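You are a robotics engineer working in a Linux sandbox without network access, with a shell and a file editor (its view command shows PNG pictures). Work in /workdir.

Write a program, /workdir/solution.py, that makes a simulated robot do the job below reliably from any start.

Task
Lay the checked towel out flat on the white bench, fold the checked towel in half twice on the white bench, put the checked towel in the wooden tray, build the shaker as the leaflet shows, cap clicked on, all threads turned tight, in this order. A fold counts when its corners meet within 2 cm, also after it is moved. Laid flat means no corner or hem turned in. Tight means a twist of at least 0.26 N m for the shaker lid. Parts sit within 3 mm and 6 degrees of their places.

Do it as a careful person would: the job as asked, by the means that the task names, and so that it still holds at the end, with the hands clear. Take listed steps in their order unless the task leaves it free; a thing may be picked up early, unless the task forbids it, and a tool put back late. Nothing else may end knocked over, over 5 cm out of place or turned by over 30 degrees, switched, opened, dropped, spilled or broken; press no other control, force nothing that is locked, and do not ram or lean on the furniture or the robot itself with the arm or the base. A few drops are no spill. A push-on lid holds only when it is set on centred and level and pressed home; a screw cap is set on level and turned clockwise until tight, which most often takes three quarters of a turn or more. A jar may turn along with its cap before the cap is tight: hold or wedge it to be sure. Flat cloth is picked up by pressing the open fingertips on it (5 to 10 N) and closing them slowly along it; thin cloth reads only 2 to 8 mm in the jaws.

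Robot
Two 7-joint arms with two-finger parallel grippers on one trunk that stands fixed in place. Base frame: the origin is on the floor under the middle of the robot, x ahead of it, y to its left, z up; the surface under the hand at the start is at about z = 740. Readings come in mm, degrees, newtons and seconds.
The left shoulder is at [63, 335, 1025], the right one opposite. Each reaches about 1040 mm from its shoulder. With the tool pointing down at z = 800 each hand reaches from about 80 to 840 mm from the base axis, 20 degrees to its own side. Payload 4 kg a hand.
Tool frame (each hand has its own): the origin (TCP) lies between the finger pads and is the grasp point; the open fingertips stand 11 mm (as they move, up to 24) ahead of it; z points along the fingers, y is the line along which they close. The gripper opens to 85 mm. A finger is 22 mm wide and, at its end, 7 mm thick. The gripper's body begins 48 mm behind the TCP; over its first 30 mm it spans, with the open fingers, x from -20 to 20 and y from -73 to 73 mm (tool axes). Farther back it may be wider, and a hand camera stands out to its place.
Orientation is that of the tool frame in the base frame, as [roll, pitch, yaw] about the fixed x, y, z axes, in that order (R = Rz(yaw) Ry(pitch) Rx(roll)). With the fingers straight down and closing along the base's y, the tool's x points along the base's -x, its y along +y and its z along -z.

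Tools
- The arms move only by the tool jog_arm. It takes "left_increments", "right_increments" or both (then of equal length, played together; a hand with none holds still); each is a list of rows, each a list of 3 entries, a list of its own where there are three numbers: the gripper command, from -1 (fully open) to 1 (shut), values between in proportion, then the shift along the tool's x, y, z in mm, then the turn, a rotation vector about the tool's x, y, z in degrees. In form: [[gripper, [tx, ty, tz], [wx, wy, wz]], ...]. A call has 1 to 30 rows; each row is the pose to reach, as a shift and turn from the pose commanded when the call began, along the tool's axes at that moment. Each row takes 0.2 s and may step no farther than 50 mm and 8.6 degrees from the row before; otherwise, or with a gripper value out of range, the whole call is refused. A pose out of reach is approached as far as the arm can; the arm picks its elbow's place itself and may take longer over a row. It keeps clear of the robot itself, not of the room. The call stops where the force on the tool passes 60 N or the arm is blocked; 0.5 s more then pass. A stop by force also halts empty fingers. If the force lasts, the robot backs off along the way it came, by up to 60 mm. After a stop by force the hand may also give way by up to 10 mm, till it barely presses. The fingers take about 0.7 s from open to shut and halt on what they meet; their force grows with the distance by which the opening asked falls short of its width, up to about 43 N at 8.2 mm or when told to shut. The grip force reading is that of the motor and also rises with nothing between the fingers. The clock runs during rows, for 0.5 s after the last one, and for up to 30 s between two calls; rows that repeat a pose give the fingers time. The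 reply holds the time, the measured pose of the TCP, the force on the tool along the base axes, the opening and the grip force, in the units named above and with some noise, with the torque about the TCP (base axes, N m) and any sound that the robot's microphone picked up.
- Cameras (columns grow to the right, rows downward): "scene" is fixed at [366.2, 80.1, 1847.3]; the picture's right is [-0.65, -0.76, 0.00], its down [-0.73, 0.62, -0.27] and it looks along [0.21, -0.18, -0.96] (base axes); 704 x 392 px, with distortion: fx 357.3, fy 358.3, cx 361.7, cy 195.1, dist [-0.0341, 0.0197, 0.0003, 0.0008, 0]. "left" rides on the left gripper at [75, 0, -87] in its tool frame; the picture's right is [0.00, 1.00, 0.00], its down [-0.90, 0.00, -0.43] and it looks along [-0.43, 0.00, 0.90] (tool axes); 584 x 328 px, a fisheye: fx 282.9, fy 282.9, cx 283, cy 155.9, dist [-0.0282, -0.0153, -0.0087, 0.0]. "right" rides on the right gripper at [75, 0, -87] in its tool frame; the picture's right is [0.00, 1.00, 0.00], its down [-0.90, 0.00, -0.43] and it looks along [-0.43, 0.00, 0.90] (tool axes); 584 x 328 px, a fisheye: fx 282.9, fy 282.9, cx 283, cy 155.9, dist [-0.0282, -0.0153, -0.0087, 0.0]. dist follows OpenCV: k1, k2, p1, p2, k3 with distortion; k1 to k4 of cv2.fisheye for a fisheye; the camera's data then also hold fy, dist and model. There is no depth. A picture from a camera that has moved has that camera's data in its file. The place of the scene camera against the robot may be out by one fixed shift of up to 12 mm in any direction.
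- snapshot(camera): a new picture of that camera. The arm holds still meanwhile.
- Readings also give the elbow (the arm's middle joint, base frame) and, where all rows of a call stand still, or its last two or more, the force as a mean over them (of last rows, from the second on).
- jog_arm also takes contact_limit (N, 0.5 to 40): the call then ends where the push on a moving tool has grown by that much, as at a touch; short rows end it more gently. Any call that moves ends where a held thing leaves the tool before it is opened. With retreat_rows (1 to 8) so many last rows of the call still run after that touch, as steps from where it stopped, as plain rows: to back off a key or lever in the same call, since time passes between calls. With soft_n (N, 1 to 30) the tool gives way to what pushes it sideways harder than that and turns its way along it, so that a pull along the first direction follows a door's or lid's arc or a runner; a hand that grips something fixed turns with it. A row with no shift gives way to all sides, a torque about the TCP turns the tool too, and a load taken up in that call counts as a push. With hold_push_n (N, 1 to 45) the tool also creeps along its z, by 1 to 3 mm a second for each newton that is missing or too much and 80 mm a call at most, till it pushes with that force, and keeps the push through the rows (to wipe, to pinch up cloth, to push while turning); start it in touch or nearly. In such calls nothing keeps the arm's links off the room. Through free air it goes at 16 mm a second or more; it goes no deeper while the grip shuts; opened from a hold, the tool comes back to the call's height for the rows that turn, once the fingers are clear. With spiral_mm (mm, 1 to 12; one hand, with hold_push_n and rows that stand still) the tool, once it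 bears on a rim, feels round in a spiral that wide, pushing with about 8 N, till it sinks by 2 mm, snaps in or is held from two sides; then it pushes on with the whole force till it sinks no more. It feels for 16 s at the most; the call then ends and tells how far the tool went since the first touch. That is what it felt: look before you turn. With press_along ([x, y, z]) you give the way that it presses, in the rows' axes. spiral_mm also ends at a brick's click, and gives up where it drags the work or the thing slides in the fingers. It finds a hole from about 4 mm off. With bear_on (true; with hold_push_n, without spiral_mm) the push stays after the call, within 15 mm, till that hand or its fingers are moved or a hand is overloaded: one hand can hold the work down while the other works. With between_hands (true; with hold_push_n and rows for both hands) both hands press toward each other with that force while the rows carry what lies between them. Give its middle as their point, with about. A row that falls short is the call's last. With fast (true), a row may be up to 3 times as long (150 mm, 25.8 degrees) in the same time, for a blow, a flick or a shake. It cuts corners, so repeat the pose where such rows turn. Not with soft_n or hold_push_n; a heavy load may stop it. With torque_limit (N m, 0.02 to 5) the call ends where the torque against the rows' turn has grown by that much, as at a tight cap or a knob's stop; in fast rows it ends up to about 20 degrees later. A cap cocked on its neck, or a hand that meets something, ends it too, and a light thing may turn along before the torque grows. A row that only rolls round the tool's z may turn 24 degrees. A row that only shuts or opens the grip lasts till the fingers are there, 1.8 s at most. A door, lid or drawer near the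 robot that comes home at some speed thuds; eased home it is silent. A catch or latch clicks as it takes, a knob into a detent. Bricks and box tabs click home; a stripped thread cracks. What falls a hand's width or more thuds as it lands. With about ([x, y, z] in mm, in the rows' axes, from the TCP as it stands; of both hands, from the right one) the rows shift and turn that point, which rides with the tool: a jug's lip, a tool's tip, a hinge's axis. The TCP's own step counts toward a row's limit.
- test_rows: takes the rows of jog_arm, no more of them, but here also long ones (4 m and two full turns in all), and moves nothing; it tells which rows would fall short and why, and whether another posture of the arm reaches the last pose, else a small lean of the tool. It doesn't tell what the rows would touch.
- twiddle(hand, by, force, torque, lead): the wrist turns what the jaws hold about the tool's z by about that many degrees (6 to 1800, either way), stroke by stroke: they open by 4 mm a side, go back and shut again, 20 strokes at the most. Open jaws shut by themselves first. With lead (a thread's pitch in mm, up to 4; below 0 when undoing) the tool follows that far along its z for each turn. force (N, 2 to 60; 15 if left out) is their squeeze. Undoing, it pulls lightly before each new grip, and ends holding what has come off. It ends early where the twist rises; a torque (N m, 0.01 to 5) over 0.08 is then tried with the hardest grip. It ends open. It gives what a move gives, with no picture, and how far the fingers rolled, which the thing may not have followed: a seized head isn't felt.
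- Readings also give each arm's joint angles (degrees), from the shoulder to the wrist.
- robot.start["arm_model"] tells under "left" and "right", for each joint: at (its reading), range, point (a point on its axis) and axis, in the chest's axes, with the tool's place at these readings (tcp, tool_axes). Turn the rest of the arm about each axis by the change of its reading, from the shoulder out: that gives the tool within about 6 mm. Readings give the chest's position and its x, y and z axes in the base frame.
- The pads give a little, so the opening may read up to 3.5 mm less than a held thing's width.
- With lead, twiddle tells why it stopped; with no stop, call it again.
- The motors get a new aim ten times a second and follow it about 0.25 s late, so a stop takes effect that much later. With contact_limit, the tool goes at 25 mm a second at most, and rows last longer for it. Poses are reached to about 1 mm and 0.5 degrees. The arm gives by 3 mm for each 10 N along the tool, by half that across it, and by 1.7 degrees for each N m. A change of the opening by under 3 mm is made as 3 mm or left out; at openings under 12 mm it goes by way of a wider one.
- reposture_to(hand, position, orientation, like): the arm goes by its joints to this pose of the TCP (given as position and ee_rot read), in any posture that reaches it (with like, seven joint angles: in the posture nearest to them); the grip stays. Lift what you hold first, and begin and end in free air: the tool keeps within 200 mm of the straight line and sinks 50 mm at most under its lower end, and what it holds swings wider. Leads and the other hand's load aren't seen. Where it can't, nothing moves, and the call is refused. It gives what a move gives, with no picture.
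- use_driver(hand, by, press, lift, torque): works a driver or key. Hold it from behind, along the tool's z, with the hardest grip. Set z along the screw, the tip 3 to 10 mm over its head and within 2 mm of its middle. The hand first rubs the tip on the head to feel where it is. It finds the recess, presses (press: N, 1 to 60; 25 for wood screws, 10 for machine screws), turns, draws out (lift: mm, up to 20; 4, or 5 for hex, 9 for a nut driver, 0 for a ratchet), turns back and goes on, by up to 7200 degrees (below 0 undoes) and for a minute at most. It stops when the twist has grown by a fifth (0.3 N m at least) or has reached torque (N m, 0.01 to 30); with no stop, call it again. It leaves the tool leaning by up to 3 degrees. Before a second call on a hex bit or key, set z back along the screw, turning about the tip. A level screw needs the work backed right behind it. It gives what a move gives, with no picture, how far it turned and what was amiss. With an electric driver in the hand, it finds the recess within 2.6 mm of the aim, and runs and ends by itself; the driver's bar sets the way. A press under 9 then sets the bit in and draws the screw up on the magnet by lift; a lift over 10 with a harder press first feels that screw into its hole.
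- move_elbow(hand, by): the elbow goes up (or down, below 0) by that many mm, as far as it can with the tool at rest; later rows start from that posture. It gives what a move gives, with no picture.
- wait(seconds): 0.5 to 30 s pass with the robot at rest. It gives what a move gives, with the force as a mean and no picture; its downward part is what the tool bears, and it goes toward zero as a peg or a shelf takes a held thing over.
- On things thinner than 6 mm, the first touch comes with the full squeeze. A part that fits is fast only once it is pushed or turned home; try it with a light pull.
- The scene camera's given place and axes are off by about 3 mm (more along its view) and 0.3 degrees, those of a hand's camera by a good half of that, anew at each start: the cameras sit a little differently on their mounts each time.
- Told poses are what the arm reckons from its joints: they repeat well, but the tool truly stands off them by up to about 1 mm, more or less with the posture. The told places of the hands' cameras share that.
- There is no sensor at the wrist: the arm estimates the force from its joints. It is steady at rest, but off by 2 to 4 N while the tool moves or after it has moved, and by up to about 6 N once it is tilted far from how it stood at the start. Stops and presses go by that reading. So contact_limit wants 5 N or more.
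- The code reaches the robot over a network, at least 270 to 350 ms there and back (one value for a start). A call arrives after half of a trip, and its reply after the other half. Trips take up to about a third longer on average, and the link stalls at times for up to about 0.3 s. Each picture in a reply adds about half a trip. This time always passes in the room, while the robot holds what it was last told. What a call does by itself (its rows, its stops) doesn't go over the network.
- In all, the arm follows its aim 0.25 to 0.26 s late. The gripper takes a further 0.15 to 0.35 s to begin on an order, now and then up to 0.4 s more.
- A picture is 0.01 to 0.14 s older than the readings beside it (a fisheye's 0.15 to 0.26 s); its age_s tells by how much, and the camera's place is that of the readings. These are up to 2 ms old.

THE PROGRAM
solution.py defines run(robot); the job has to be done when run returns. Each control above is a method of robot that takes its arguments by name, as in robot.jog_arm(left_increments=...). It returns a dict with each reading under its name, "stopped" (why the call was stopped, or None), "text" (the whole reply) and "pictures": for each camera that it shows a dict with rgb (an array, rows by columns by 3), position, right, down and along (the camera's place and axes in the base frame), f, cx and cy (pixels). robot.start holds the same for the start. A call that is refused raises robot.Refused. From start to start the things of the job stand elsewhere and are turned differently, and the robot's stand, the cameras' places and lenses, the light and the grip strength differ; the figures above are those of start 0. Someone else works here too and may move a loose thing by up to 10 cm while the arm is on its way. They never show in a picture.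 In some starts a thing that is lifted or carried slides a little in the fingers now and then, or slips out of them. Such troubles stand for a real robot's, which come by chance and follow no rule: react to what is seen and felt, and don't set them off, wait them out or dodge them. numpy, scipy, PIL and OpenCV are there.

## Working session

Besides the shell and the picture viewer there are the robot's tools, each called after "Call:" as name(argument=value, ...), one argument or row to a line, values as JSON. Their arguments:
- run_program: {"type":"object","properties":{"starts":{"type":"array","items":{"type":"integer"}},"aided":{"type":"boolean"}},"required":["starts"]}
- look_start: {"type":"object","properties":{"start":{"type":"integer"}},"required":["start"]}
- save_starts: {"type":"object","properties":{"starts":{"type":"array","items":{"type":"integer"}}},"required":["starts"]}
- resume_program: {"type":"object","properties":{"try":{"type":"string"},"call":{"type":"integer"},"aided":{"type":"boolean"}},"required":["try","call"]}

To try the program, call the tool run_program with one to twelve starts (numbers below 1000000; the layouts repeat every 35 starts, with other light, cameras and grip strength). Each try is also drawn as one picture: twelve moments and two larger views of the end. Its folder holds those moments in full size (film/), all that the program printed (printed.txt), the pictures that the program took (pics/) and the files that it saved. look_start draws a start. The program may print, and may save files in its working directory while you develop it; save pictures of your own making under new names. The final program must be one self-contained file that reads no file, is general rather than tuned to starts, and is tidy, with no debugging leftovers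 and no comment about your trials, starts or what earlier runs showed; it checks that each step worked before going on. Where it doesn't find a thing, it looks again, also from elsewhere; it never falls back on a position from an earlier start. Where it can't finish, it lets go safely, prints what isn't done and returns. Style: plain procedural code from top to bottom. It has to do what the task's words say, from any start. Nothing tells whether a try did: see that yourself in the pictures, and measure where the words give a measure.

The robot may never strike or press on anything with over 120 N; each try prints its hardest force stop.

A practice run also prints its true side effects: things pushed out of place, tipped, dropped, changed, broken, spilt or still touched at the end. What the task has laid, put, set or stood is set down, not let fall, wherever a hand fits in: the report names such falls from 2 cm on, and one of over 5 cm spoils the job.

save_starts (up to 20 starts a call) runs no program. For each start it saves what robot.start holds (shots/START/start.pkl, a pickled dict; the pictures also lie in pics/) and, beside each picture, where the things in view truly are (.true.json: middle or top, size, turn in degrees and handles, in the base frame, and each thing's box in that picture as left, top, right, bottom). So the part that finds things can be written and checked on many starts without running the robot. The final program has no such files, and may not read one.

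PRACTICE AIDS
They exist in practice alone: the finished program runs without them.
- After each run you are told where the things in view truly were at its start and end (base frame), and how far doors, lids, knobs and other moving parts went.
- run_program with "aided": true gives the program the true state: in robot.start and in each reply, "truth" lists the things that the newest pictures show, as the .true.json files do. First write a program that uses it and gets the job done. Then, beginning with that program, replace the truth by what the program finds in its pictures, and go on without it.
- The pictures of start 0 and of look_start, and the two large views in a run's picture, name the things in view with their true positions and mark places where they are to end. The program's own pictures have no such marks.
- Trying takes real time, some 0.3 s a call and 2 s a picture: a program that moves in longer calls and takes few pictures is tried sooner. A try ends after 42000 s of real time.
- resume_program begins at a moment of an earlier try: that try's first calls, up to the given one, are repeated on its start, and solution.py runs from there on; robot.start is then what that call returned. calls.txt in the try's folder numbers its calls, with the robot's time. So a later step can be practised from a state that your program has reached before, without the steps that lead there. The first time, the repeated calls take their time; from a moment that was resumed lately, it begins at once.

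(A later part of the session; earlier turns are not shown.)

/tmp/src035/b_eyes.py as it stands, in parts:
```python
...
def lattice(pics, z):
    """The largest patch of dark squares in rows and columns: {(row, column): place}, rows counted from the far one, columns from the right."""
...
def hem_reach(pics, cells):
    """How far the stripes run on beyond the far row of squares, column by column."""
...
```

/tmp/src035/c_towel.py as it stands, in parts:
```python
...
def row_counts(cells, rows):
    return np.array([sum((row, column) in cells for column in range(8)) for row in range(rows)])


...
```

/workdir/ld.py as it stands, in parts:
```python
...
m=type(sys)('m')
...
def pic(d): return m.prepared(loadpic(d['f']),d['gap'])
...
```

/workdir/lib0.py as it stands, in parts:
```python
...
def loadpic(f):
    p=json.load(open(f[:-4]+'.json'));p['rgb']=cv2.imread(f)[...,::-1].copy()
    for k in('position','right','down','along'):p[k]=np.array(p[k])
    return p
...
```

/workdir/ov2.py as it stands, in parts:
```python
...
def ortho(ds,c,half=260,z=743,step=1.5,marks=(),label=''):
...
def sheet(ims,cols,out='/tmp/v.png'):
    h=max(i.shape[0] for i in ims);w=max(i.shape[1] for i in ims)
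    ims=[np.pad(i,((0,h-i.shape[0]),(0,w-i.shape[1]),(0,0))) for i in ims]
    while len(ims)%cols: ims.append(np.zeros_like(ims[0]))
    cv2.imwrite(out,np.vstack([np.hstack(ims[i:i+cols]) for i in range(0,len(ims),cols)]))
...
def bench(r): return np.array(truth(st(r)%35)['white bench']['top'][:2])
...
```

Call:
run_program(
  starts=[1019,1020,1021,1023,1034,1035,1039,1041,1045,1046,1048,1049],
)

```text
start 1019: the program ran to its end; ended at 644 s after 235 calls; force stops 0; side effects: none; picture: runs/035_start1019/film.png
truly, at the start (base frame, mm): checked towel middle [554.0, -120.0, 743.0], its own corners [[347.0, 43.0, 744.0], [586.0, -129.0, 743.0], [723.0, -298.0, 741.0], [488.0, -103.0, 742.0]], 57% lying open; white bench top [680.0, 210.0, 740.0], turned -90.0 degrees; linen tray top [584.0, 244.0, 746.0], turned -79.0 degrees; shaker bottle middle [739.0, -370.0, 806.0], turned -86.0 degrees; wire mixing ball middle [421.0, -414.0, 767.0], turned -33.0 degrees; strainer middle [510.0, -318.0, 767.0], turned -90.0 degrees; carry ring middle [488.0, -427.0, 752.0], turned -120.0 degrees; shaker lid middle [364.0, -418.0, 764.0], turned 78.0 degrees; spout cap middle [597.0, -418.0, 758.0], turned 103.0 degrees; grey draining board middle [510.0, -360.0, 746.0], turned -90.0 degrees; wooden tray middle [584.0, 244.0, 752.0], turned -79.0 degrees
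truly, at the end (base frame, mm): checked towel middle [580.0, 242.0, 750.0], its own corners [[481.0, 157.0, 752.0], [486.0, 153.0, 747.0], [486.0, 153.0, 749.0], [487.0, 149.0, 750.0]], 27% lying open; white bench top [680.0, 210.0, 740.0], turned -90.0 degrees; linen tray top [584.0, 244.0, 746.0], turned -79.0 degrees; shaker bottle middle [581.0, -101.0, 815.0], turned -101.0 degrees; carry ring middle [592.0, -108.0, 868.0], turned -122.0 degrees; shaker lid middle [581.0, -101.0, 893.0], turned 71.0 degrees; spout cap middle [581.0, -101.0, 906.0], turned 107.0 degrees; wooden tray middle [584.0, 244.0, 752.0], turned -79.0 degrees; grey draining board middle [510.0, -360.0, 746.0], turned -90.0 degrees; shaker leaflet middle [880.0, -240.0, 873.0], turned -96.0 degrees; pink t-shirt middle [521.0, 483.0, 773.0], its own corners (two of the hem, then the upper outer ends) [[516.0, 485.0, 768.0], [520.0, 457.0, 741.0], [539.0, 532.0, 741.0], [565.0, 384.0, 741.0]], the middle of its top edge [593.0, 473.0, 742.0], 18% lying open
The towel lies folded in the tray and the shaker is built.

start 1020: the program ran to its end; ended at 625 s after 237 calls; force stops 0; side effects: none; picture: runs/035_start1020/film.png
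truly, at the start (base frame, mm): checked towel middle [604.0, -170.0, 743.0], its own corners [[397.0, -7.0, 744.0], [636.0, -179.0, 743.0], [773.0, -348.0, 741.0], [538.0, -153.0, 742.0]], 57% lying open; white bench top [730.0, 160.0, 740.0], turned -90.0 degrees; linen tray top [548.0, 141.0, 746.0], turned -89.0 degrees; shaker bottle middle [650.0, -448.0, 823.0], turned -90.0 degrees; wire mixing ball middle [401.0, -376.0, 759.0], turned -83.0 degrees; strainer middle [560.0, -368.0, 767.0], turned -90.0 degrees; carry ring middle [558.0, -452.0, 752.0], turned -90.0 degrees; shaker lid middle [462.0, -452.0, 767.0], turned -90.0 degrees; spout cap middle [783.0, -435.0, 750.0], turned 170.0 degrees; grey draining board middle [560.0, -410.0, 746.0], turned -90.0 degrees; wooden tray middle [548.0, 141.0, 752.0], turned -89.0 degrees
truly, at the end (base frame, mm): checked towel middle [541.0, 138.0, 751.0], its own corners [[430.0, 79.0, 755.0], [431.0, 69.0, 747.0], [430.0, 65.0, 749.0], [434.0, 74.0, 750.0]], 28% lying open; white bench top [730.0, 160.0, 740.0], turned -90.0 degrees; linen tray top [548.0, 151.0, 746.0], turned -90.0 degrees; shaker bottle middle [580.0, -154.0, 815.0], turned -90.0 degrees; carry ring middle [593.0, -154.0, 868.0], turned -88.0 degrees; shaker lid middle [580.0, -154.0, 893.0], turned -94.0 degrees; spout cap middle [580.0, -154.0, 906.0], turned 173.0 degrees; wooden tray middle [548.0, 151.0, 752.0], turned -90.0 degrees; grey draining board middle [560.0, -410.0, 746.0], turned -90.0 degrees; shaker leaflet middle [935.0, -255.0, 873.0], turned -94.0 degrees; pink t-shirt middle [571.0, 433.0, 773.0], its own corners (two of the hem, then the upper outer ends) [[566.0, 434.0, 768.0], [570.0, 407.0, 741.0], [589.0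, 482.0, 741.0], [615.0, 334.0, 741.0]], the middle of its top edge [643.0, 423.0, 742.0], 18% lying open
The towel lies folded in the tray and the shaker is built.

start 1021: the program ran to its end; ended at 687 s after 251 calls; force stops 0; side effects: none; picture: runs/035_start1021/film.png
truly, at the start (base frame, mm): checked towel middle [554.0, -120.0, 743.0], its own corners [[347.0, 43.0, 744.0], [586.0, -129.0, 743.0], [723.0, -298.0, 741.0], [488.0, -103.0, 742.0]], 57% lying open; white bench top [680.0, 210.0, 740.0], turned -90.0 degrees; linen tray top [570.0, 249.0, 746.0], turned -93.0 degrees; shaker bottle middle [653.0, -435.0, 823.0], turned 28.0 degrees; wire mixing ball middle [444.0, -251.0, 759.0], turned 13.0 degrees; strainer middle [523.0, -329.0, 767.0], turned -88.0 degrees; carry ring middle [524.0, -413.0, 752.0], turned -88.0 degrees; shaker lid middle [417.0, -468.0, 763.0], turned 53.0 degrees; spout cap middle [608.0, -327.0, 758.0], turned -88.0 degrees; grey draining board middle [524.0, -371.0, 746.0], turned -88.0 degrees; wooden tray middle [570.0, 249.0, 752.0], turned -93.0 degrees
truly, at the end (base frame, mm): checked towel middle [560.0, 243.0, 750.0], its own corners [[447.0, 184.0, 751.0], [442.0, 192.0, 747.0], [442.0, 187.0, 748.0], [451.0, 178.0, 751.0]], 27% lying open; white bench top [680.0, 210.0, 740.0], turned -90.0 degrees; linen tray top [570.0, 249.0, 746.0], turned -93.0 degrees; shaker bottle middle [580.0, -98.0, 815.0], turned 20.0 degrees; carry ring middle [594.0, -99.0, 868.0], turned -96.0 degrees; shaker lid middle [580.0, -98.0, 893.0], turned 44.0 degrees; spout cap middle [580.0, -98.0, 906.0], turned -82.0 degrees; wooden tray middle [570.0, 249.0, 752.0], turned -93.0 degrees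; shaker leaflet middle [887.0, -192.0, 873.0], turned -98.0 degrees; grey draining board middle [523.0, -371.0, 746.0], turned -88.0 degrees; pink t-shirt middle [521.0, 483.0, 773.0], its own corners (two of the hem, then the upper outer ends) [[516.0, 485.0, 768.0], [520.0, 457.0, 741.0], [539.0, 532.0, 741.0], [565.0, 384.0, 741.0]], the middle of its top edge [593.0, 473.0, 742.0], 18% lying open
The towel lies folded in the tray and the shaker is built.

start 1023: the program ran to its end; ended at 703 s after 270 calls; force stops 0; side effects: none; picture: runs/035_start1023/film.png
truly, at the start (base frame, mm): checked towel middle [604.0, -120.0, 743.0], its own corners [[397.0, 43.0, 744.0], [636.0, -129.0, 743.0], [773.0, -298.0, 741.0], [538.0, -103.0, 742.0]], 57% lying open; white bench top [730.0, 210.0, 740.0], turned -90.0 degrees; linen tray top [602.0, 245.0, 746.0], turned -100.0 degrees; shaker bottle middle [773.0, -424.0, 769.0], turned -79.0 degrees; wire mixing ball middle [499.0, -334.0, 767.0], turned -71.0 degrees; strainer middle [768.0, -340.0, 759.0], turned 55.0 degrees; carry ring middle [558.0, -402.0, 752.0], turned -90.0 degrees; shaker lid middle [417.0, -445.0, 763.0], turned -110.0 degrees; spout cap middle [637.0, -384.0, 758.0], turned -10.0 degrees; grey draining board middle [560.0, -360.0, 746.0], turned -90.0 degrees; wooden tray middle [602.0, 245.0, 752.0], turned -100.0 degrees
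truly, at the end (base frame, mm): checked towel middle [609.0, 246.0, 760.0], its own corners [[475.0, 211.0, 747.0], [654.0, 244.0, 766.0], [499.0, 215.0, 747.0], [489.0, 187.0, 748.0]], 24% lying open; white bench top [730.0, 210.0, 740.0], turned -90.0 degrees; linen tray top [602.0, 245.0, 746.0], turned -100.0 degrees; shaker bottle middle [580.0, -99.0, 815.0], turned 127.0 degrees; carry ring middle [594.0, -99.0, 868.0], turned -90.0 degrees; shaker lid middle [580.0, -99.0, 893.0], turned -115.0 degrees; spout cap middle [580.0, -99.0, 906.0], turned -6.0 degrees; wooden tray middle [602.0, 245.0, 752.0], turned -100.0 degrees; grey draining board middle [559.0, -360.0, 746.0], turned -90.0 degrees; shaker leaflet middle [932.0, -222.0, 873.0], turned -85.0 degrees; pink t-shirt middle [571.0, 483.0, 773.0], its own corners (two of the hem, then the upper outer ends) [[566.0, 485.0, 768.0], [570.0, 457.0, 741.0], [589.0, 532.0, 741.0], [615.0, 384.0, 741.0]], the middle of its top edge [643.0, 473.0, 742.0], 18% lying open
The towel lies folded in the tray and the shaker is built.

start 1034: the program ran to its end; ended at 696 s after 262 calls; force stops 0; side effects: none; picture: runs/035_start1034/film.png
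truly, at the start (base frame, mm): checked towel middle [554.0, -170.0, 743.0], its own corners [[347.0, -7.0, 744.0], [586.0, -179.0, 743.0], [723.0, -348.0, 741.0], [488.0, -153.0, 742.0]], 57% lying open; white bench top [680.0, 160.0, 740.0], turned -90.0 degrees; linen tray top [593.0, 160.0, 746.0], turned -98.0 degrees; shaker bottle middle [600.0, -448.0, 823.0], turned -90.0 degrees; wire mixing ball middle [391.0, -287.0, 759.0], turned -95.0 degrees; strainer middle [499.0, -430.0, 767.0], turned 33.0 degrees; carry ring middle [707.0, -427.0, 744.0], turned -93.0 degrees; shaker lid middle [412.0, -452.0, 767.0], turned -90.0 degrees; spout cap middle [595.0, -368.0, 758.0], turned -90.0 degrees; grey draining board middle [510.0, -410.0, 746.0], turned -90.0 degrees; wooden tray middle [593.0, 160.0, 752.0], turned -98.0 degrees
truly, at the end (base frame, mm): checked towel middle [573.0, 156.0, 752.0], its own corners [[464.0, 102.0, 754.0], [451.0, 108.0, 747.0], [453.0, 106.0, 748.0], [464.0, 94.0, 751.0]], 27% lying open; white bench top [680.0, 160.0, 740.0], turned -90.0 degrees; linen tray top [593.0, 160.0, 746.0], turned -98.0 degrees; shaker bottle middle [582.0, -149.0, 815.0], turned -93.0 degrees; carry ring middle [595.0, -151.0, 868.0], turned -95.0 degrees; shaker lid middle [582.0, -149.0, 893.0], turned -93.0 degrees; spout cap middle [582.0, -149.0, 907.0], turned -86.0 degrees; wooden tray middle [593.0, 160.0, 752.0], turned -98.0 degrees; shaker leaflet middle [887.0, -215.0, 873.0], turned -95.0 degrees; grey draining board middle [510.0, -410.0, 746.0], turned -90.0 degrees
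Stopped: the cap was not heard to click. Not done: building the shaker.

start 1035: the program ran to its end; ended at 437 s after 186 calls; force stops 0; side effects: none; picture: runs/035_start1035/film.png
truly, at the start (base frame, mm): checked towel middle [454.0, -170.0, 743.0], its own corners [[247.0, -7.0, 744.0], [486.0, -179.0, 743.0], [623.0, -348.0, 741.0], [388.0, -153.0, 742.0]], 57% lying open; white bench top [580.0, 160.0, 740.0], turned -90.0 degrees; linen tray top [465.0, 153.0, 746.0], turned -93.0 degrees; shaker bottle middle [637.0, -453.0, 815.0], turned 126.0 degrees; wire mixing ball middle [359.0, -403.0, 767.0], turned -75.0 degrees; strainer middle [398.0, -375.0, 767.0], turned -94.0 degrees; carry ring middle [390.0, -458.0, 752.0], turned -94.0 degrees; shaker lid middle [245.0, -492.0, 763.0], turned 131.0 degrees; spout cap middle [268.0, -394.0, 758.0], turned 14.0 degrees; grey draining board middle [395.0, -416.0, 746.0], turned -94.0 degrees; wooden tray middle [465.0, 153.0, 752.0], turned -93.0 degrees
truly, at the end (base frame, mm): checked towel middle [473.0, 159.0, 760.0], its own corners [[335.0, 122.0, 752.0], [471.0, 188.0, 747.0], [378.0, 103.0, 747.0], [341.0, 102.0, 747.0]], 26% lying open; white bench top [580.0, 160.0, 740.0], turned -90.0 degrees; linen tray top [465.0, 153.0, 746.0], turned -93.0 degrees; shaker bottle middle [482.0, -152.0, 815.0], turned 134.0 degrees; wire mixing ball middle [359.0, -402.0, 767.0], turned -75.0 degrees; strainer middle [400.0, -375.0, 767.0], turned -95.0 degrees; carry ring middle [390.0, -458.0, 752.0], turned -94.0 degrees; shaker lid middle [245.0, -492.0, 763.0], turned 131.0 degrees; spout cap middle [268.0, -394.0, 758.0], turned 14.0 degrees; wooden tray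 middle [465.0, 153.0, 752.0], turned -93.0 degrees; grey draining board middle [395.0, -416.0, 746.0], turned -94.0 degrees; shaker leaflet middle [762.0, -171.0, 873.0], turned -93.0 degrees
Stopped: the ball could not be picked up. Not done: building the shaker.

start 1039: the program ran to its end; ended at 606 s after 228 calls; force stops 0; side effects: none; picture: runs/035_start1039/film.png
truly, at the start (base frame, mm): checked towel middle [504.0, -170.0, 743.0], its own corners [[297.0, -7.0, 744.0], [536.0, -179.0, 743.0], [673.0, -348.0, 741.0], [438.0, -153.0, 742.0]], 57% lying open; white bench top [630.0, 160.0, 740.0], turned -90.0 degrees; linen tray top [548.0, 128.0, 746.0], turned -99.0 degrees; shaker bottle middle [550.0, -448.0, 823.0], turned -90.0 degrees; wire mixing ball middle [370.0, -368.0, 768.0], turned -90.0 degrees; strainer middle [647.0, -388.0, 759.0], turned 102.0 degrees; carry ring middle [467.0, -454.0, 752.0], turned 167.0 degrees; shaker lid middle [375.0, -457.0, 767.0], turned -180.0 degrees; spout cap middle [680.0, -467.0, 750.0], turned -64.0 degrees; grey draining board middle [460.0, -410.0, 746.0], turned -90.0 degrees; wooden tray middle [548.0, 128.0, 752.0], turned -99.0 degrees
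truly, at the end (base frame, mm): checked towel middle [548.0, 152.0, 750.0], its own corners [[424.0, 106.0, 751.0], [437.0, 100.0, 747.0], [429.0, 102.0, 749.0], [426.0, 99.0, 750.0]], 27% lying open; white bench top [630.0, 160.0, 740.0], turned -90.0 degrees; linen tray top [552.0, 152.0, 746.0], turned -99.0 degrees; shaker bottle middle [531.0, -147.0, 815.0], turned -90.0 degrees; carry ring middle [529.0, -161.0, 868.0], turned 179.0 degrees; shaker lid middle [531.0, -147.0, 893.0], turned 177.0 degrees; spout cap middle [531.0, -147.0, 906.0], turned -78.0 degrees; wooden tray middle [552.0, 152.0, 752.0], turned -99.0 degrees; grey draining board middle [460.0, -410.0, 746.0], turned -90.0 degrees; shaker leaflet middle [832.0, -263.0, 873.0], turned -85.0 degrees; pink t-shirt middle [471.0, 433.0, 773.0], its own corners (two of the hem, then the upper outer ends) [[466.0, 435.0, 768.0], [470.0, 407.0, 741.0], [489.0, 482.0, 741.0], [515.0, 334.0, 741.0]], the middle of its top edge [543.0, 423.0, 742.0], 18% lying open
The towel lies folded in the tray and the shaker is built.

start 1041: the program ran to its end; ended at 625 s after 253 calls; force stops 0; side effects: none; picture: runs/035_start1041/film.png
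truly, at the start (base frame, mm): checked towel middle [604.0, -170.0, 743.0], its own corners [[397.0, -7.0, 744.0], [636.0, -179.0, 743.0], [773.0, -348.0, 741.0], [538.0, -153.0, 742.0]], 57% lying open; white bench top [730.0, 160.0, 740.0], turned -90.0 degrees; linen tray top [629.0, 145.0, 746.0], turned -72.0 degrees; shaker bottle middle [647.0, -391.0, 823.0], turned -14.0 degrees; wire mixing ball middle [472.0, -365.0, 768.0], turned -90.0 degrees; strainer middle [562.0, -365.0, 767.0], turned -90.0 degrees; carry ring middle [558.0, -485.0, 752.0], turned -104.0 degrees; shaker lid middle [422.0, -439.0, 766.0], turned -97.0 degrees; spout cap middle [749.0, -394.0, 750.0], turned -164.0 degrees; grey draining board middle [562.0, -407.0, 746.0], turned -90.0 degrees
truly, at the end (base frame, mm): checked towel middle [606.0, 179.0, 751.0], its own corners [[526.0, 80.0, 752.0], [521.0, 81.0, 747.0], [523.0, 78.0, 748.0], [530.0, 77.0, 751.0]], 27% lying open; white bench top [730.0, 160.0, 740.0], turned -90.0 degrees; linen tray top [616.0, 186.0, 746.0], turned -72.0 degrees; shaker bottle middle [575.0, -147.0, 815.0], turned -11.0 degrees; strainer middle [574.0, -147.0, 887.0], turned -98.0 degrees; carry ring middle [588.0, -150.0, 868.0], turned -102.0 degrees; shaker lid middle [678.0, -244.0, 760.0], turned -104.0 degrees; spout cap middle [749.0, -394.0, 750.0], turned -164.0 degrees; wooden tray middle [616.0, 186.0, 752.0], turned -72.0 degrees; shaker leaflet middle [950.0, -254.0, 873.0], turned -90.0 degrees; grey draining board middle [562.0, -407.0, 746.0], turned -90.0 degrees
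Stopped: the lid could not be put on. Not done: building the shaker.

start 1045: the program ran to its end; ended at 307 s after 123 calls; force stops 0; side effects: none; picture: runs/035_start1045/film.png
truly, at the start (base frame, mm): checked towel middle [454.0, -120.0, 743.0], its own corners [[247.0, 43.0, 744.0], [486.0, -129.0, 743.0], [623.0, -298.0, 741.0], [388.0, -103.0, 742.0]], 57% lying open; white bench top [580.0, 210.0, 740.0], turned -90.0 degrees; linen tray top [418.0, 215.0, 746.0], turned -101.0 degrees; shaker bottle middle [499.0, -418.0, 823.0], turned -95.0 degrees; wire mixing ball middle [321.0, -233.0, 759.0], turned -136.0 degrees; strainer middle [584.0, -320.0, 759.0], turned -178.0 degrees; carry ring middle [415.0, -433.0, 752.0], turned -176.0 degrees; shaker lid middle [312.0, -402.0, 767.0], turned -90.0 degrees; spout cap middle [394.0, -337.0, 758.0], turned 34.0 degrees; wooden tray middle [418.0, 215.0, 752.0], turned -101.0 degrees; grey draining board middle [410.0, -360.0, 746.0], turned -90.0 degrees; shaker leaflet middle [756.0, -185.0, 873.0], turned -90.0 degrees
truly, at the end (base frame, mm): checked towel middle [305.0, -61.0, 745.0], its own corners [[200.0, -124.0, 724.0], [205.0, -112.0, 718.0], [205.0, -119.0, 719.0], [202.0, -136.0, 720.0]], 26% lying open; white bench top [580.0, 210.0, 740.0], turned -90.0 degrees; linen tray top [418.0, 215.0, 746.0], turned -101.0 degrees; shaker bottle middle [499.0, -418.0, 823.0], turned -95.0 degrees; wire mixing ball middle [451.0, -306.0, 767.0], turned -136.0 degrees; strainer middle [584.0, -320.0, 759.0], turned -178.0 degrees; carry ring middle [415.0, -433.0, 752.0], turned -176.0 degrees; shaker lid middle [312.0, -402.0, 767.0], turned -90.0 degrees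; spout cap middle [394.0, -337.0, 758.0], turned 34.0 degrees; wooden tray middle [418.0, 215.0, 752.0], turned -101.0 degrees; grey draining board middle [410.0, -360.0, 746.0], turned -90.0 degrees; shaker leaflet middle [756.0, -185.0, 873.0], turned -90.0 degrees
Stopped: an arm met something on its way. Not done: putting the towel in the tray, building the shaker.

start 1046: the program ran to its end; ended at 703 s after 271 calls; force stops 0; side effects: none; picture: runs/035_start1046/film.png
truly, at the start (base frame, mm): checked towel middle [554.0, -170.0, 743.0], its own corners [[347.0, -7.0, 744.0], [586.0, -179.0, 743.0], [723.0, -348.0, 741.0], [488.0, -153.0, 742.0]], 57% lying open; white bench top [680.0, 160.0, 740.0], turned -90.0 degrees; linen tray top [576.0, 198.0, 746.0], turned -85.0 degrees; shaker bottle middle [639.0, -455.0, 823.0], turned 165.0 degrees; wire mixing ball middle [420.0, -368.0, 768.0], turned -90.0 degrees; strainer middle [510.0, -368.0, 767.0], turned -90.0 degrees; carry ring middle [508.0, -452.0, 752.0], turned -90.0 degrees; shaker lid middle [395.0, -501.0, 764.0], turned -113.0 degrees; spout cap middle [497.0, -516.0, 750.0], turned 53.0 degrees; grey draining board middle [510.0, -410.0, 746.0], turned -90.0 degrees; wooden tray middle [576.0, 198.0, 752.0], turned -85.0 degrees
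truly, at the end (base frame, mm): checked towel middle [562.0, 196.0, 753.0], its own corners [[463.0, 112.0, 751.0], [466.0, 113.0, 747.0], [468.0, 110.0, 748.0], [472.0, 106.0, 750.0]], 26% lying open; white bench top [680.0, 160.0, 740.0], turned -90.0 degrees; linen tray top [576.0, 198.0, 746.0], turned -85.0 degrees; shaker bottle middle [583.0, -150.0, 815.0], turned 168.0 degrees; carry ring middle [597.0, -152.0, 868.0], turned -96.0 degrees; shaker lid middle [583.0, -150.0, 893.0], turned -109.0 degrees; spout cap middle [582.0, -150.0, 907.0], turned 50.0 degrees; wooden tray middle [576.0, 198.0, 752.0], turned -85.0 degrees; grey draining board middle [510.0, -410.0, 746.0], turned -90.0 degrees; shaker leaflet middle [905.0, -261.0, 873.0], turned -91.0 degrees
Stopped: the cap was not heard to click. Not done: building the shaker.

start 1048: the program ran to its end; ended at 861 s after 334 calls; force stops 0; side effects: none; picture: runs/035_start1048/film.png
truly, at the start (base frame, mm): checked towel middle [604.0, -220.0, 743.0], its own corners [[397.0, -57.0, 744.0], [636.0, -229.0, 743.0], [773.0, -398.0, 741.0], [538.0, -203.0, 742.0]], 57% lying open; white bench top [730.0, 110.0, 740.0], turned -90.0 degrees; linen tray top [586.0, 129.0, 746.0], turned -101.0 degrees; shaker bottle middle [791.0, -436.0, 800.0], turned 98.0 degrees; wire mixing ball middle [470.0, -418.0, 768.0], turned -90.0 degrees; strainer middle [560.0, -418.0, 767.0], turned -90.0 degrees; carry ring middle [604.0, -504.0, 752.0], turned -3.0 degrees; shaker lid middle [455.0, -548.0, 766.0], turned 99.0 degrees; spout cap middle [744.0, -534.0, 750.0], turned -38.0 degrees; wooden tray middle [586.0, 129.0, 752.0], turned -101.0 degrees; grey draining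 board middle [560.0, -460.0, 746.0], turned -90.0 degrees; pink t-shirt middle [571.0, 383.0, 773.0], its own corners (two of the hem, then the upper outer ends) [[566.0, 385.0, 768.0], [570.0, 357.0, 741.0], [589.0, 432.0, 741.0], [615.0, 284.0, 741.0]], the middle of its top edge [643.0, 373.0, 742.0], 18% lying open
truly, at the end (base frame, mm): checked towel middle [579.0, 117.0, 750.0], its own corners [[458.0, 81.0, 755.0], [457.0, 75.0, 747.0], [456.0, 69.0, 748.0], [460.0, 72.0, 750.0]], 27% lying open; white bench top [730.0, 110.0, 740.0], turned -90.0 degrees; linen tray top [586.0, 129.0, 746.0], turned -101.0 degrees; shaker bottle middle [580.0, -196.0, 815.0], turned 89.0 degrees; strainer middle [581.0, -196.0, 887.0], turned -80.0 degrees; carry ring middle [689.0, -278.0, 744.0], turned 4.0 degrees; shaker lid middle [455.0, -549.0, 765.0], turned 99.0 degrees; spout cap middle [744.0, -534.0, 750.0], turned -38.0 degrees; wooden tray middle [586.0, 129.0, 752.0], turned -101.0 degrees; shaker leaflet middle [932.0, -308.0, 873.0], turned -91.0 degrees; grey draining board middle [560.0, -460.0, 746.0], turned -90.0 degrees
Stopped: the ring could not be put on. Not done: building the shaker.

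start 1049: the program ran to its end; ended at 237 s after 100 calls; force stops 0; side effects: none; picture: runs/035_start1049/film.png
truly, at the start (base frame, mm): checked towel middle [604.0, -70.0, 743.0], its own corners [[397.0, 93.0, 744.0], [636.0, -79.0, 743.0], [773.0, -248.0, 741.0], [538.0, -53.0, 742.0]], 57% lying open; white bench top [730.0, 260.0, 740.0], turned -90.0 degrees; linen tray top [663.0, 295.0, 746.0], turned -90.0 degrees; shaker bottle middle [677.0, -331.0, 823.0], turned 180.0 degrees; wire mixing ball middle [470.0, -268.0, 768.0], turned -90.0 degrees; strainer middle [560.0, -268.0, 767.0], turned -90.0 degrees; carry ring middle [533.0, -394.0, 751.0], turned -104.0 degrees; shaker lid middle [422.0, -365.0, 765.0], turned -90.0 degrees; spout cap middle [726.0, -392.0, 750.0], turned -20.0 degrees; grey draining board middle [560.0, -310.0, 746.0], turned -90.0 degrees
truly, at the end (base frame, mm): checked towel middle [479.0, -7.0, 750.0], its own corners [[393.0, 18.0, 753.0], [367.0, -60.0, 741.0], [363.0, -58.0, 742.0], [426.0, -13.0, 766.0]], 21% lying open; white bench top [730.0, 260.0, 740.0], turned -90.0 degrees; linen tray top [663.0, 295.0, 746.0], turned -90.0 degrees; shaker bottle middle [677.0, -331.0, 823.0], turned 180.0 degrees; wire mixing ball middle [470.0, -268.0, 768.0], turned -90.0 degrees; strainer middle [560.0, -268.0, 767.0], turned -90.0 degrees; carry ring middle [533.0, -394.0, 751.0], turned -104.0 degrees; shaker lid middle [422.0, -365.0, 765.0], turned -90.0 degrees; spout cap middle [726.0, -392.0, 750.0], turned -20.0 degrees; wooden tray middle [663.0, 295.0, 752.0], turned -90.0 degrees; grey draining board middle [560.0, -310.0, 746.0], turned -90.0 degrees; pink t-shirt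 middle [571.0, 533.0, 773.0], its own corners (two of the hem, then the upper outer ends) [[566.0, 534.0, 768.0], [570.0, 507.0, 741.0], [589.0, 582.0, 741.0], [615.0, 434.0, 741.0]], the middle of its top edge [643.0, 523.0, 742.0], 18% lying open
Stopped: the folded towel was not found. Not done: the second fold, putting the towel in the tray, building the shaker.
```

```bash
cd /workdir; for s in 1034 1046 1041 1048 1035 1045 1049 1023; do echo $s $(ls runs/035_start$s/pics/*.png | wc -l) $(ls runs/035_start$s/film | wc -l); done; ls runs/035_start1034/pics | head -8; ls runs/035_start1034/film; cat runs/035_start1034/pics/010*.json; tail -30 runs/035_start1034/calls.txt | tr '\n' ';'
```

```text
1034 44 12
1046 45 12
1041 45 12
1048 49 12
1035 37 12
1045 29 12
1049 22 12
1023 46 12
000_left.json
000_left.png
000_right.json
000_right.png
000_scene.json
000_scene.png
002_left.json
002_left.png
00_0s.png
01_37s.png
02_63s.png
03_90s.png
04_119s.png
05_155s.png
06_214s.png
07_274s.png
08_344s.png
09_433s.png
10_538s.png
11_696s.png
233 637.9 s jog_arm;234 639.4 s jog_arm;235 641.5 s jog_arm;236 643.1 s jog_arm;237 643.4 s snapshot;238 645.1 s jog_arm;239 651.3 s jog_arm;240 652.6 s jog_arm;241 654.2 s jog_arm;242 657.5 s jog_arm;243 661.0 s jog_arm;244 663.8 s jog_arm;245 666.2 s jog_arm;246 667.6 s jog_arm;247 669.3 s jog_arm;248 670.8 s jog_arm;249 673.7 s jog_arm;250 675.2 s jog_arm;251 676.3 s jog_arm;252 677.8 s jog_arm;253 680.6 s jog_arm;254 682.1 s jog_arm;255 683.1 s jog_arm;256 684.6 s jog_arm;257 687.4 s jog_arm;258 688.8 s jog_arm;259 690.3 s jog_arm;260 692.1 s jog_arm;261 693.8 s jog_arm;262 695.7 s jog_arm;cat: 'runs/035_start1034/pics/010*.json': No such file or directory
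```

View /workdir/runs/035_start1034/film.png

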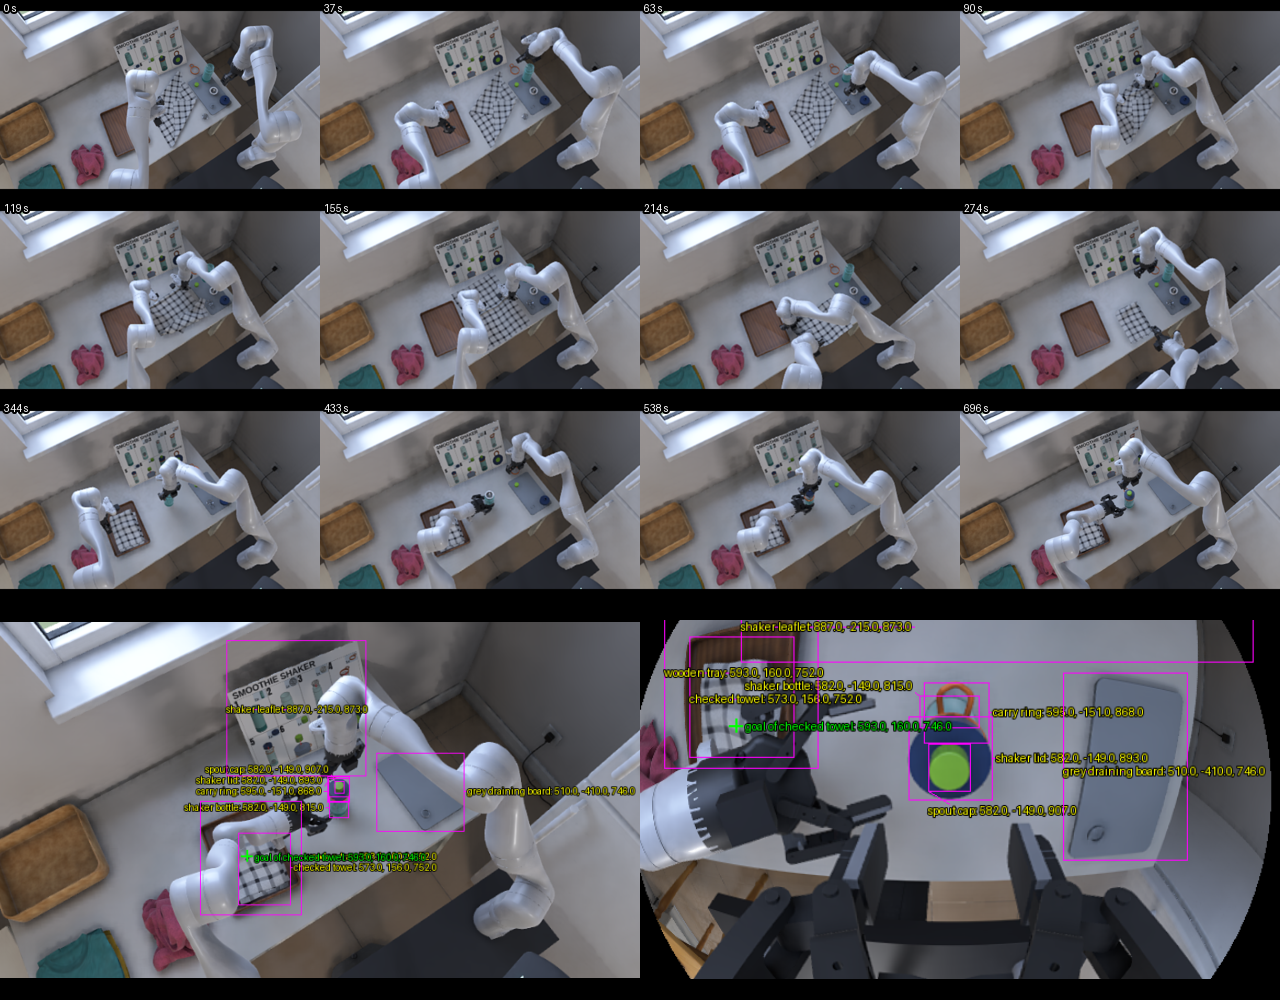

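```bash
cd /workdir && for r in runs/03[0-3]_start*; do if grep -q "seat cap" $r/log.txt 2>/dev/null; then echo "== $r"; awk '/>> seat cap/{f=1} f' $r/log.txt | grep -E "click_on|seat|heard|AT cap|!!" | grep -v "^[0-9]* snap" | sed -E 's/ q \[.*el \[[^]]*\]//' | cut -c1-190 | head -14; fi; done
```

```text
== runs/030_start0
    >> seat cap 897.7 [0.07471754 0.00705891]
   TW seat cap 203 [[537, 334, 771], [513, 230, 763], [549, 233, 747], [617, 232, 747]] 0.18 846.0
   AT cap [580.0, -99.0, 907.0] 0 114.0 [897.0, 917.0]
204 t 549.5 r [581.2, -98.8, 920.1] [-180, -1, 0] F [-10.8, -5.5, 44.2] gap 26.5 42.9 click_on/bear 
    !! heard: snap
   AT cap [580.0, -99.0, 906.0] 0 111.0 [896.0, 916.0]
206 t 552.5 r [580.5, -99.4, 920.2] [-180, -1, 0] F [1.6, -0.6, 2.1] gap 39.9 0.0 click_on/jaws 
   AT cap [580.0, -99.0, 906.0] 0 111.0 [896.0, 916.0]
== runs/030_start1
    >> seat cap 898.9 [-0.2358173   0.37369419]
   TW seat cap 167 [[622, 352, 741], [670, 212, 747], [529, 218, 747], [531, 244, 747]] 0.2 836.0
   AT cap [580.0, -101.0, 907.0] 0 161.0 [897.0, 917.0]
168 t 453.7 r [581.5, -99.3, 920.8] [-180, -1, 0] F [-9.0, -2.8, 43.7] gap 26.9 39.8 click_on/bear 
    !! heard: snap
   AT cap [580.0, -100.0, 906.0] 0 162.0 [896.0, 916.0]
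170 t 456.8 r [581.4, -100.3, 920.8] [-180, -1, 0] F [-0.9, -0.5, 2.1] gap 39.9 0.1 click_on/jaws 
   AT cap [580.0, -100.0, 906.0] 0 161.0 [896.0, 916.0]
== runs/030_start11
    >> seat cap 897.8 [-0.22091242 -0.2218678 ]
   TW seat cap 253 [[604, 158, 747], [571, 33, 747], [558, -6, 747], [578, 144, 747]] 0.14 843.0
   AT cap [533.0, -224.0, 907.0] 0 34.0 [897.0, 917.0]
254 t 661.2 r [533.7, -224.5, 920.0] [-180, -1, 0] F [-11.5, -4.0, 44.4] gap 26.5 39.7 click_on/bear 
    !! heard: snap
   AT cap [533.0, -224.0, 906.0] 0 36.0 [896.0, 916.0]
256 t 664.5 r [533.7, -224.7, 920.1] [-180, -1, 0] F [-0.7, -2.4, 1.8] gap 40.0 0.0 click_on/jaws 
   AT cap [533.0, -224.0, 906.0] 0 36.0 [896.0, 916.0]
== runs/030_start16
    >> seat cap 898.4 [ 0.49437875 -0.25133161]
   TW seat cap 187 [[578, 218, 764], [534, 119, 747], [536, 208, 747], [596, 200, 747]] 0.14 849.0
   AT cap [580.0, -164.0, 907.0] 0 91.0 [897.0, 917.0]
188 t 489.1 r [582.3, -164.6, 920.5] [-180, -1, 0] F [-8.9, -5.5, 44.4] gap 26.9 38.8 click_on/bear 
    !! heard: snap
   AT cap [581.0, -165.0, 906.0] 0 91.0 [896.0, 916.0]
190 t 491.8 r [582.1, -164.5, 920.4] [-180, 0, 0] F [-0.1, 1.0, -0.4] gap 40.0 0.0 click_on/jaws 
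   AT cap [581.0, -165.0, 906.0] 0 91.0 [896.0, 916.0]
== runs/030_start17
    >> seat cap 897.8 [ 0.31785547 -0.30582059]
   TW seat cap 242 [[458, 270, 749], [501, 134, 747], [482, 90, 748], [467, 227, 747]] 0.18 839.0
   AT cap [480.0, -198.0, 908.0] 0 -145.0 [898.0, 918.0]
243 t 635.7 r [480.4, -197.3, 920.1] [-180, -1, 0] F [-7.8, -1.7, 44.1] gap 26.4 40.9 click_on/bear 
    !! heard: snap
   AT cap [481.0, -197.0, 906.0] 1 -144.0 [896.0, 917.0]
245 t 638.5 r [480.7, -197.5, 920.3] [-180, -1, 0] F [-0.7, 1.0, 0.6] gap 39.9 0.1 click_on/jaws 
   AT cap [479.0, -198.0, 906.0] 0 -144.0 [896.0, 916.0]
== runs/030_start9
    >> seat cap 897.9 [0.21830844 1.21971655]
   TW seat cap 246 [[392, 103, 747], [409, 55, 747], [579, 24, 788], [574, 27, 741]] 0.24 803.0
   AT cap [533.0, -200.0, 907.0] 0 -90.0 [897.0, 917.0]
247 t 627.6 r [534.0, -199.4, 920.1] [180, -1, 0] F [-11.5, -3.6, 45.4] gap 26.9 41.6 click_on/bear 
    !! heard: snap
   AT cap [534.0, -199.0, 906.0] 0 -90.0 [896.0, 916.0]
249 t 630.5 r [533.9, -199.9, 920.2] [-180, 0, 0] F [0.0, 0.0, 0.4] gap 39.8 0.0 click_on/jaws 
   AT cap [533.0, -199.0, 906.0] 0 -90.0 [896.0, 916.0]
== runs/033_start13
    >> seat cap 897.2 [-0.2 -0. ]
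   TW seat cap 169 [[498, 331, 780], [500, 222, 750], [512, 200, 747], [451, 253, 747]] 0.14 846.0
   AT cap [532.0, -102.0, 907.0] 0 -153.0 [897.0, 917.0]
170 t 456.9 r [533.9, -101.5, 919.5] [-180, -1, 0] F [-8.4, -5.9, 45.3] gap 26.4 41.8 click_on/bear 
    !! heard: snap
   AT cap [533.0, -102.0, 906.0] 0 -150.0 [896.0, 916.0]
172 t 459.9 r [533.9, -101.7, 919.5] [-180, 0, 0] F [0.2, 0.2, 0.2] gap 40.5 0.1 click_on/jaws 
   AT cap [533.0, -102.0, 906.0] 0 -150.0 [896.0, 916.0]
== runs/033_start16
    >> seat cap 898.7 [-0.1  0.2]
   TW seat cap 134 [[580, 205, 748], [524, 123, 752], [533, 140, 747], [549, 210, 748]] 0.17 850.0
   AT cap [580.0, -164.0, 907.0] 0 91.0 [897.0, 917.0]
135 t 369.8 r [582.3, -163.6, 920.6] [-180, -1, 0] F [-9.5, -1.4, 46.4] gap 26.9 39.0 click_on/bear 
    !! heard: snap
   AT cap [581.0, -164.0, 906.0] 0 91.0 [896.0, 916.0]
137 t 372.8 r [582.0, -163.9, 920.6] [-180, -1, 0] F [-0.3, 0.5, 0.9] gap 40.0 0.0 click_on/jaws 
   AT cap [581.0, -164.0, 906.0] 0 91.0 [896.0, 916.0]
== runs/033_start29
    >> seat cap 897.2 [-0.4 -0.9]
   TW seat cap 171 [[533, 369, 747], [695, 270, 752], [626, 234, 747], [634, 334, 747]] 0.16 853.0
   AT cap [581.0, -70.0, 907.0] 0 -9.0 [897.0, 917.0]
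172 t 430.9 r [581.2, -69.8, 919.5] [-180, -1, 0] F [-7.4, -4.1, 46.1] gap 26.5 42.0 click_on/bear 
    !! heard: snap
   AT cap [581.0, -69.0, 906.0] 0 -6.0 [896.0, 916.0]
174 t 434.4 r [580.8, -70.3, 919.6] [-180, -1, 0] F [1.0, -0.8, 0.2] gap 40.3 0.0 click_on/jaws 
   AT cap [581.0, -69.0, 906.0] 0 -6.0 [896.0, 916.0]
== runs/033_start3
    >> seat cap 898.1 [-0.8  0.2]
   TW seat cap 145 [[574, 284, 768], [636, 170, 757], [628, 184, 747], [519, 246, 747]] 0.17 848.0
   AT cap [580.0, -120.0, 908.0] 0 -18.0 [898.0, 918.0]
146 t 383.8 r [580.4, -117.9, 920.3] [-180, -1, 0] F [-10.2, -1.2, 45.7] gap 26.9 40.2 click_on/bear 
    !! heard: snap
   AT cap [580.0, -118.0, 906.0] 0 -18.0 [896.0, 916.0]
148 t 386.7 r [580.7, -118.9, 920.3] [-180, 0, 0] F [-1.3, 2.4, 1.9] gap 39.7 0.0 click_on/jaws 
   AT cap [580.0, -118.0, 906.0] 0 -18.0 [896.0, 916.0]
```

```bash
cd /workdir && cat > /tmp/e1.py <<'E'
import sys,glob,cv2,numpy as np,re
sys.path.insert(0,'/workdir')
from ov2 import sheet
r=sys.argv[1];a,b=map(int,sys.argv[2:4]);cols=int(sys.argv[4]);sc=float(sys.argv[5]) if len(sys.argv)>5 else .75
ims=[]
for f in sorted(glob.glob(f'/workdir/runs/{r}/pics/*.png')):
    n=int(f.split('/')[-1][:3])
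    if a<=n<=b:
        im=cv2.resize(cv2.imread(f),None,fx=sc,fy=sc,interpolation=cv2.INTER_AREA if sc<1 else cv2.INTER_CUBIC);cv2.putText(im,f.split('/')[-1][:-4],(2,14),0,.5,(255,0,255),1);ims.append(im)
sheet(ims,cols)
E
for s in 1023 1035 1045 1049 1041 1048; do echo $s $(ls runs/035_start$s/pics/*.png | sed 's/.*\///;s/.png//;s/_left/l/;s/_right/r/' | tr '\n' ' '); done; python3 /tmp/e1.py 035_start1049 45 300 4
```

```text
1023 000l 000r 000_scene 002l 006l 007r 009l 010r 016r 019r 025l 026r 042l 043r 060l 061r 075l 076r 107r 118l 119r 123l 124r 127l 128r 136r 138l 144l 160l 163r 166r 169r 183r 185r 201r 210r 218r 231r 237r 239r 250r 253r 266r 277r 291r 301r
1035 000l 000r 000_scene 002l 006l 007r 009l 010r 027l 028r 043l 044r 058l 059r 076r 086l 087r 091l 092r 094l 095r 104r 106l 112l 114l 124l 141l 144r 147r 149r 159r 169r 177r 186r 195r 204r 213r
1045 000l 000r 000_scene 002l 006l 007r 009l 010r 016r 019r 024r 040l 041r 056l 057r 072l 073r 088l 089r 106r 116l 117r 122l 123r 125l 126r 134r 137l 142l
1049 000l 000r 000_scene 002l 006l 007r 023l 025r 040l 041r 057l 058r 091r 100l 101r 106l 107r 109l 110r 118r 120r 123r
1041 000l 000r 000_scene 003l 008l 009r 011l 012r 018r 021r 030l 035l 036r 051l 052r 068l 069r 083l 084r 100r 113l 114r 118l 119r 121l 123r 131r 133l 138l 140l 155l 159r 162r 164r 174r 182r 194r 205r 208r 222r 230r 232r 243r 261r 279r
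1048 000l 000r 000_scene 002l 006l 007r 009l 011r 017r 020r 026l 027r 042l 043r 070l 071r 096l 097r 120l 121r 145l 146r 159l 160r 175r 185l 186r 190l 191r 193l 194r 202r 204l 209l 211l 225l 229r 232r 234r 250r 260r 267r 279r 290r 293r 311r 329r 347r 365r
```

View /tmp/v.png

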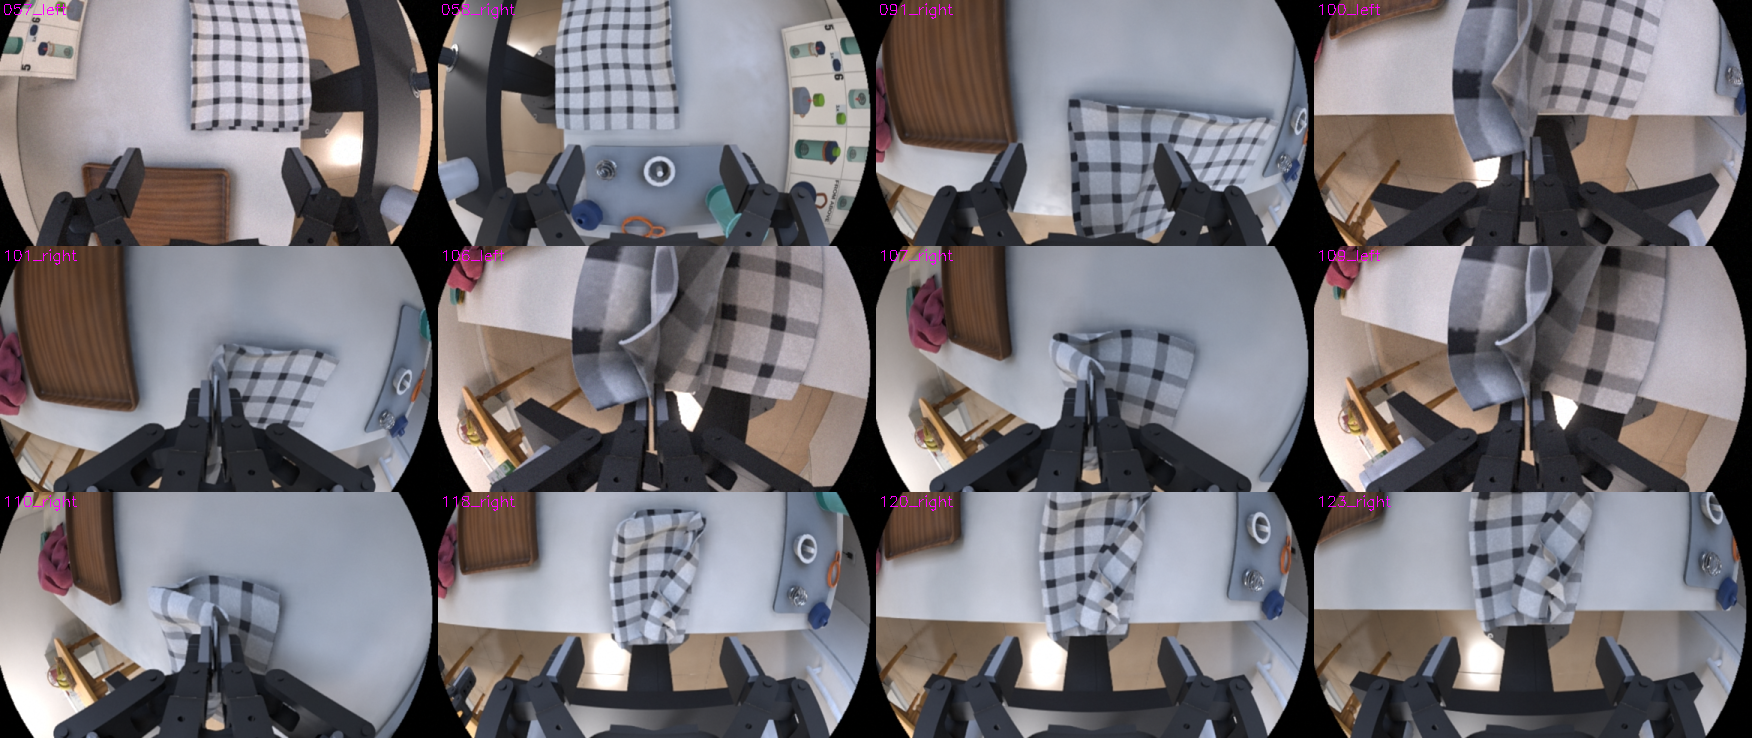

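```bash
cd /workdir && cat > /tmp/e2.py <<'E'
import sys;sys.path.insert(0,'/workdir')
from ov2 import *
n=int(sys.argv[1]);ims=[]
for s in map(int,sys.argv[2].split(',')):
    r=f'/workdir/runs/{n:03d}_start{s}';b=bench(r)
    F=[f for f in sorted(glob.glob(r+'/pics/*.png'))[3:]]
    P=[(a,c) for a,c in zip(F,F[1:]) if 'left' in a and 'right' in c and loadpic(a)['along'][2]<-0.99 and loadpic(c)['along'][2]<-0.99 and abs(loadpic(a)['right'][0])>.9]
    for a,c in P:
        k=int(a.split('/')[-1][:3])
        ds=[dict(f=a,gap=85),dict(f=c,gap=85)];ps=[pic(d) for d in ds];cells=m.lattice(ps,742.5)
        if k<20 or m.row_counts(cells,11).sum()<28: continue
        ims.append(ortho(ds,b+[-140,-310],260,743,1.7,label=f"{s} {k} "+''.join(map(str,m.row_counts(cells,11)))))
        cv2.putText(ims[-1],' '.join(map(str,m.hem_reach(ps,cells))),(2,300),0,.45,(255,0,255),1)
sheet(ims,int(sys.argv[3]))
E
python3 /tmp/e2.py 35 1019,1020,1021,1023,1034,1035,1039,1041,1045,1046,1048,1049 6
```

```text
(no output)
```

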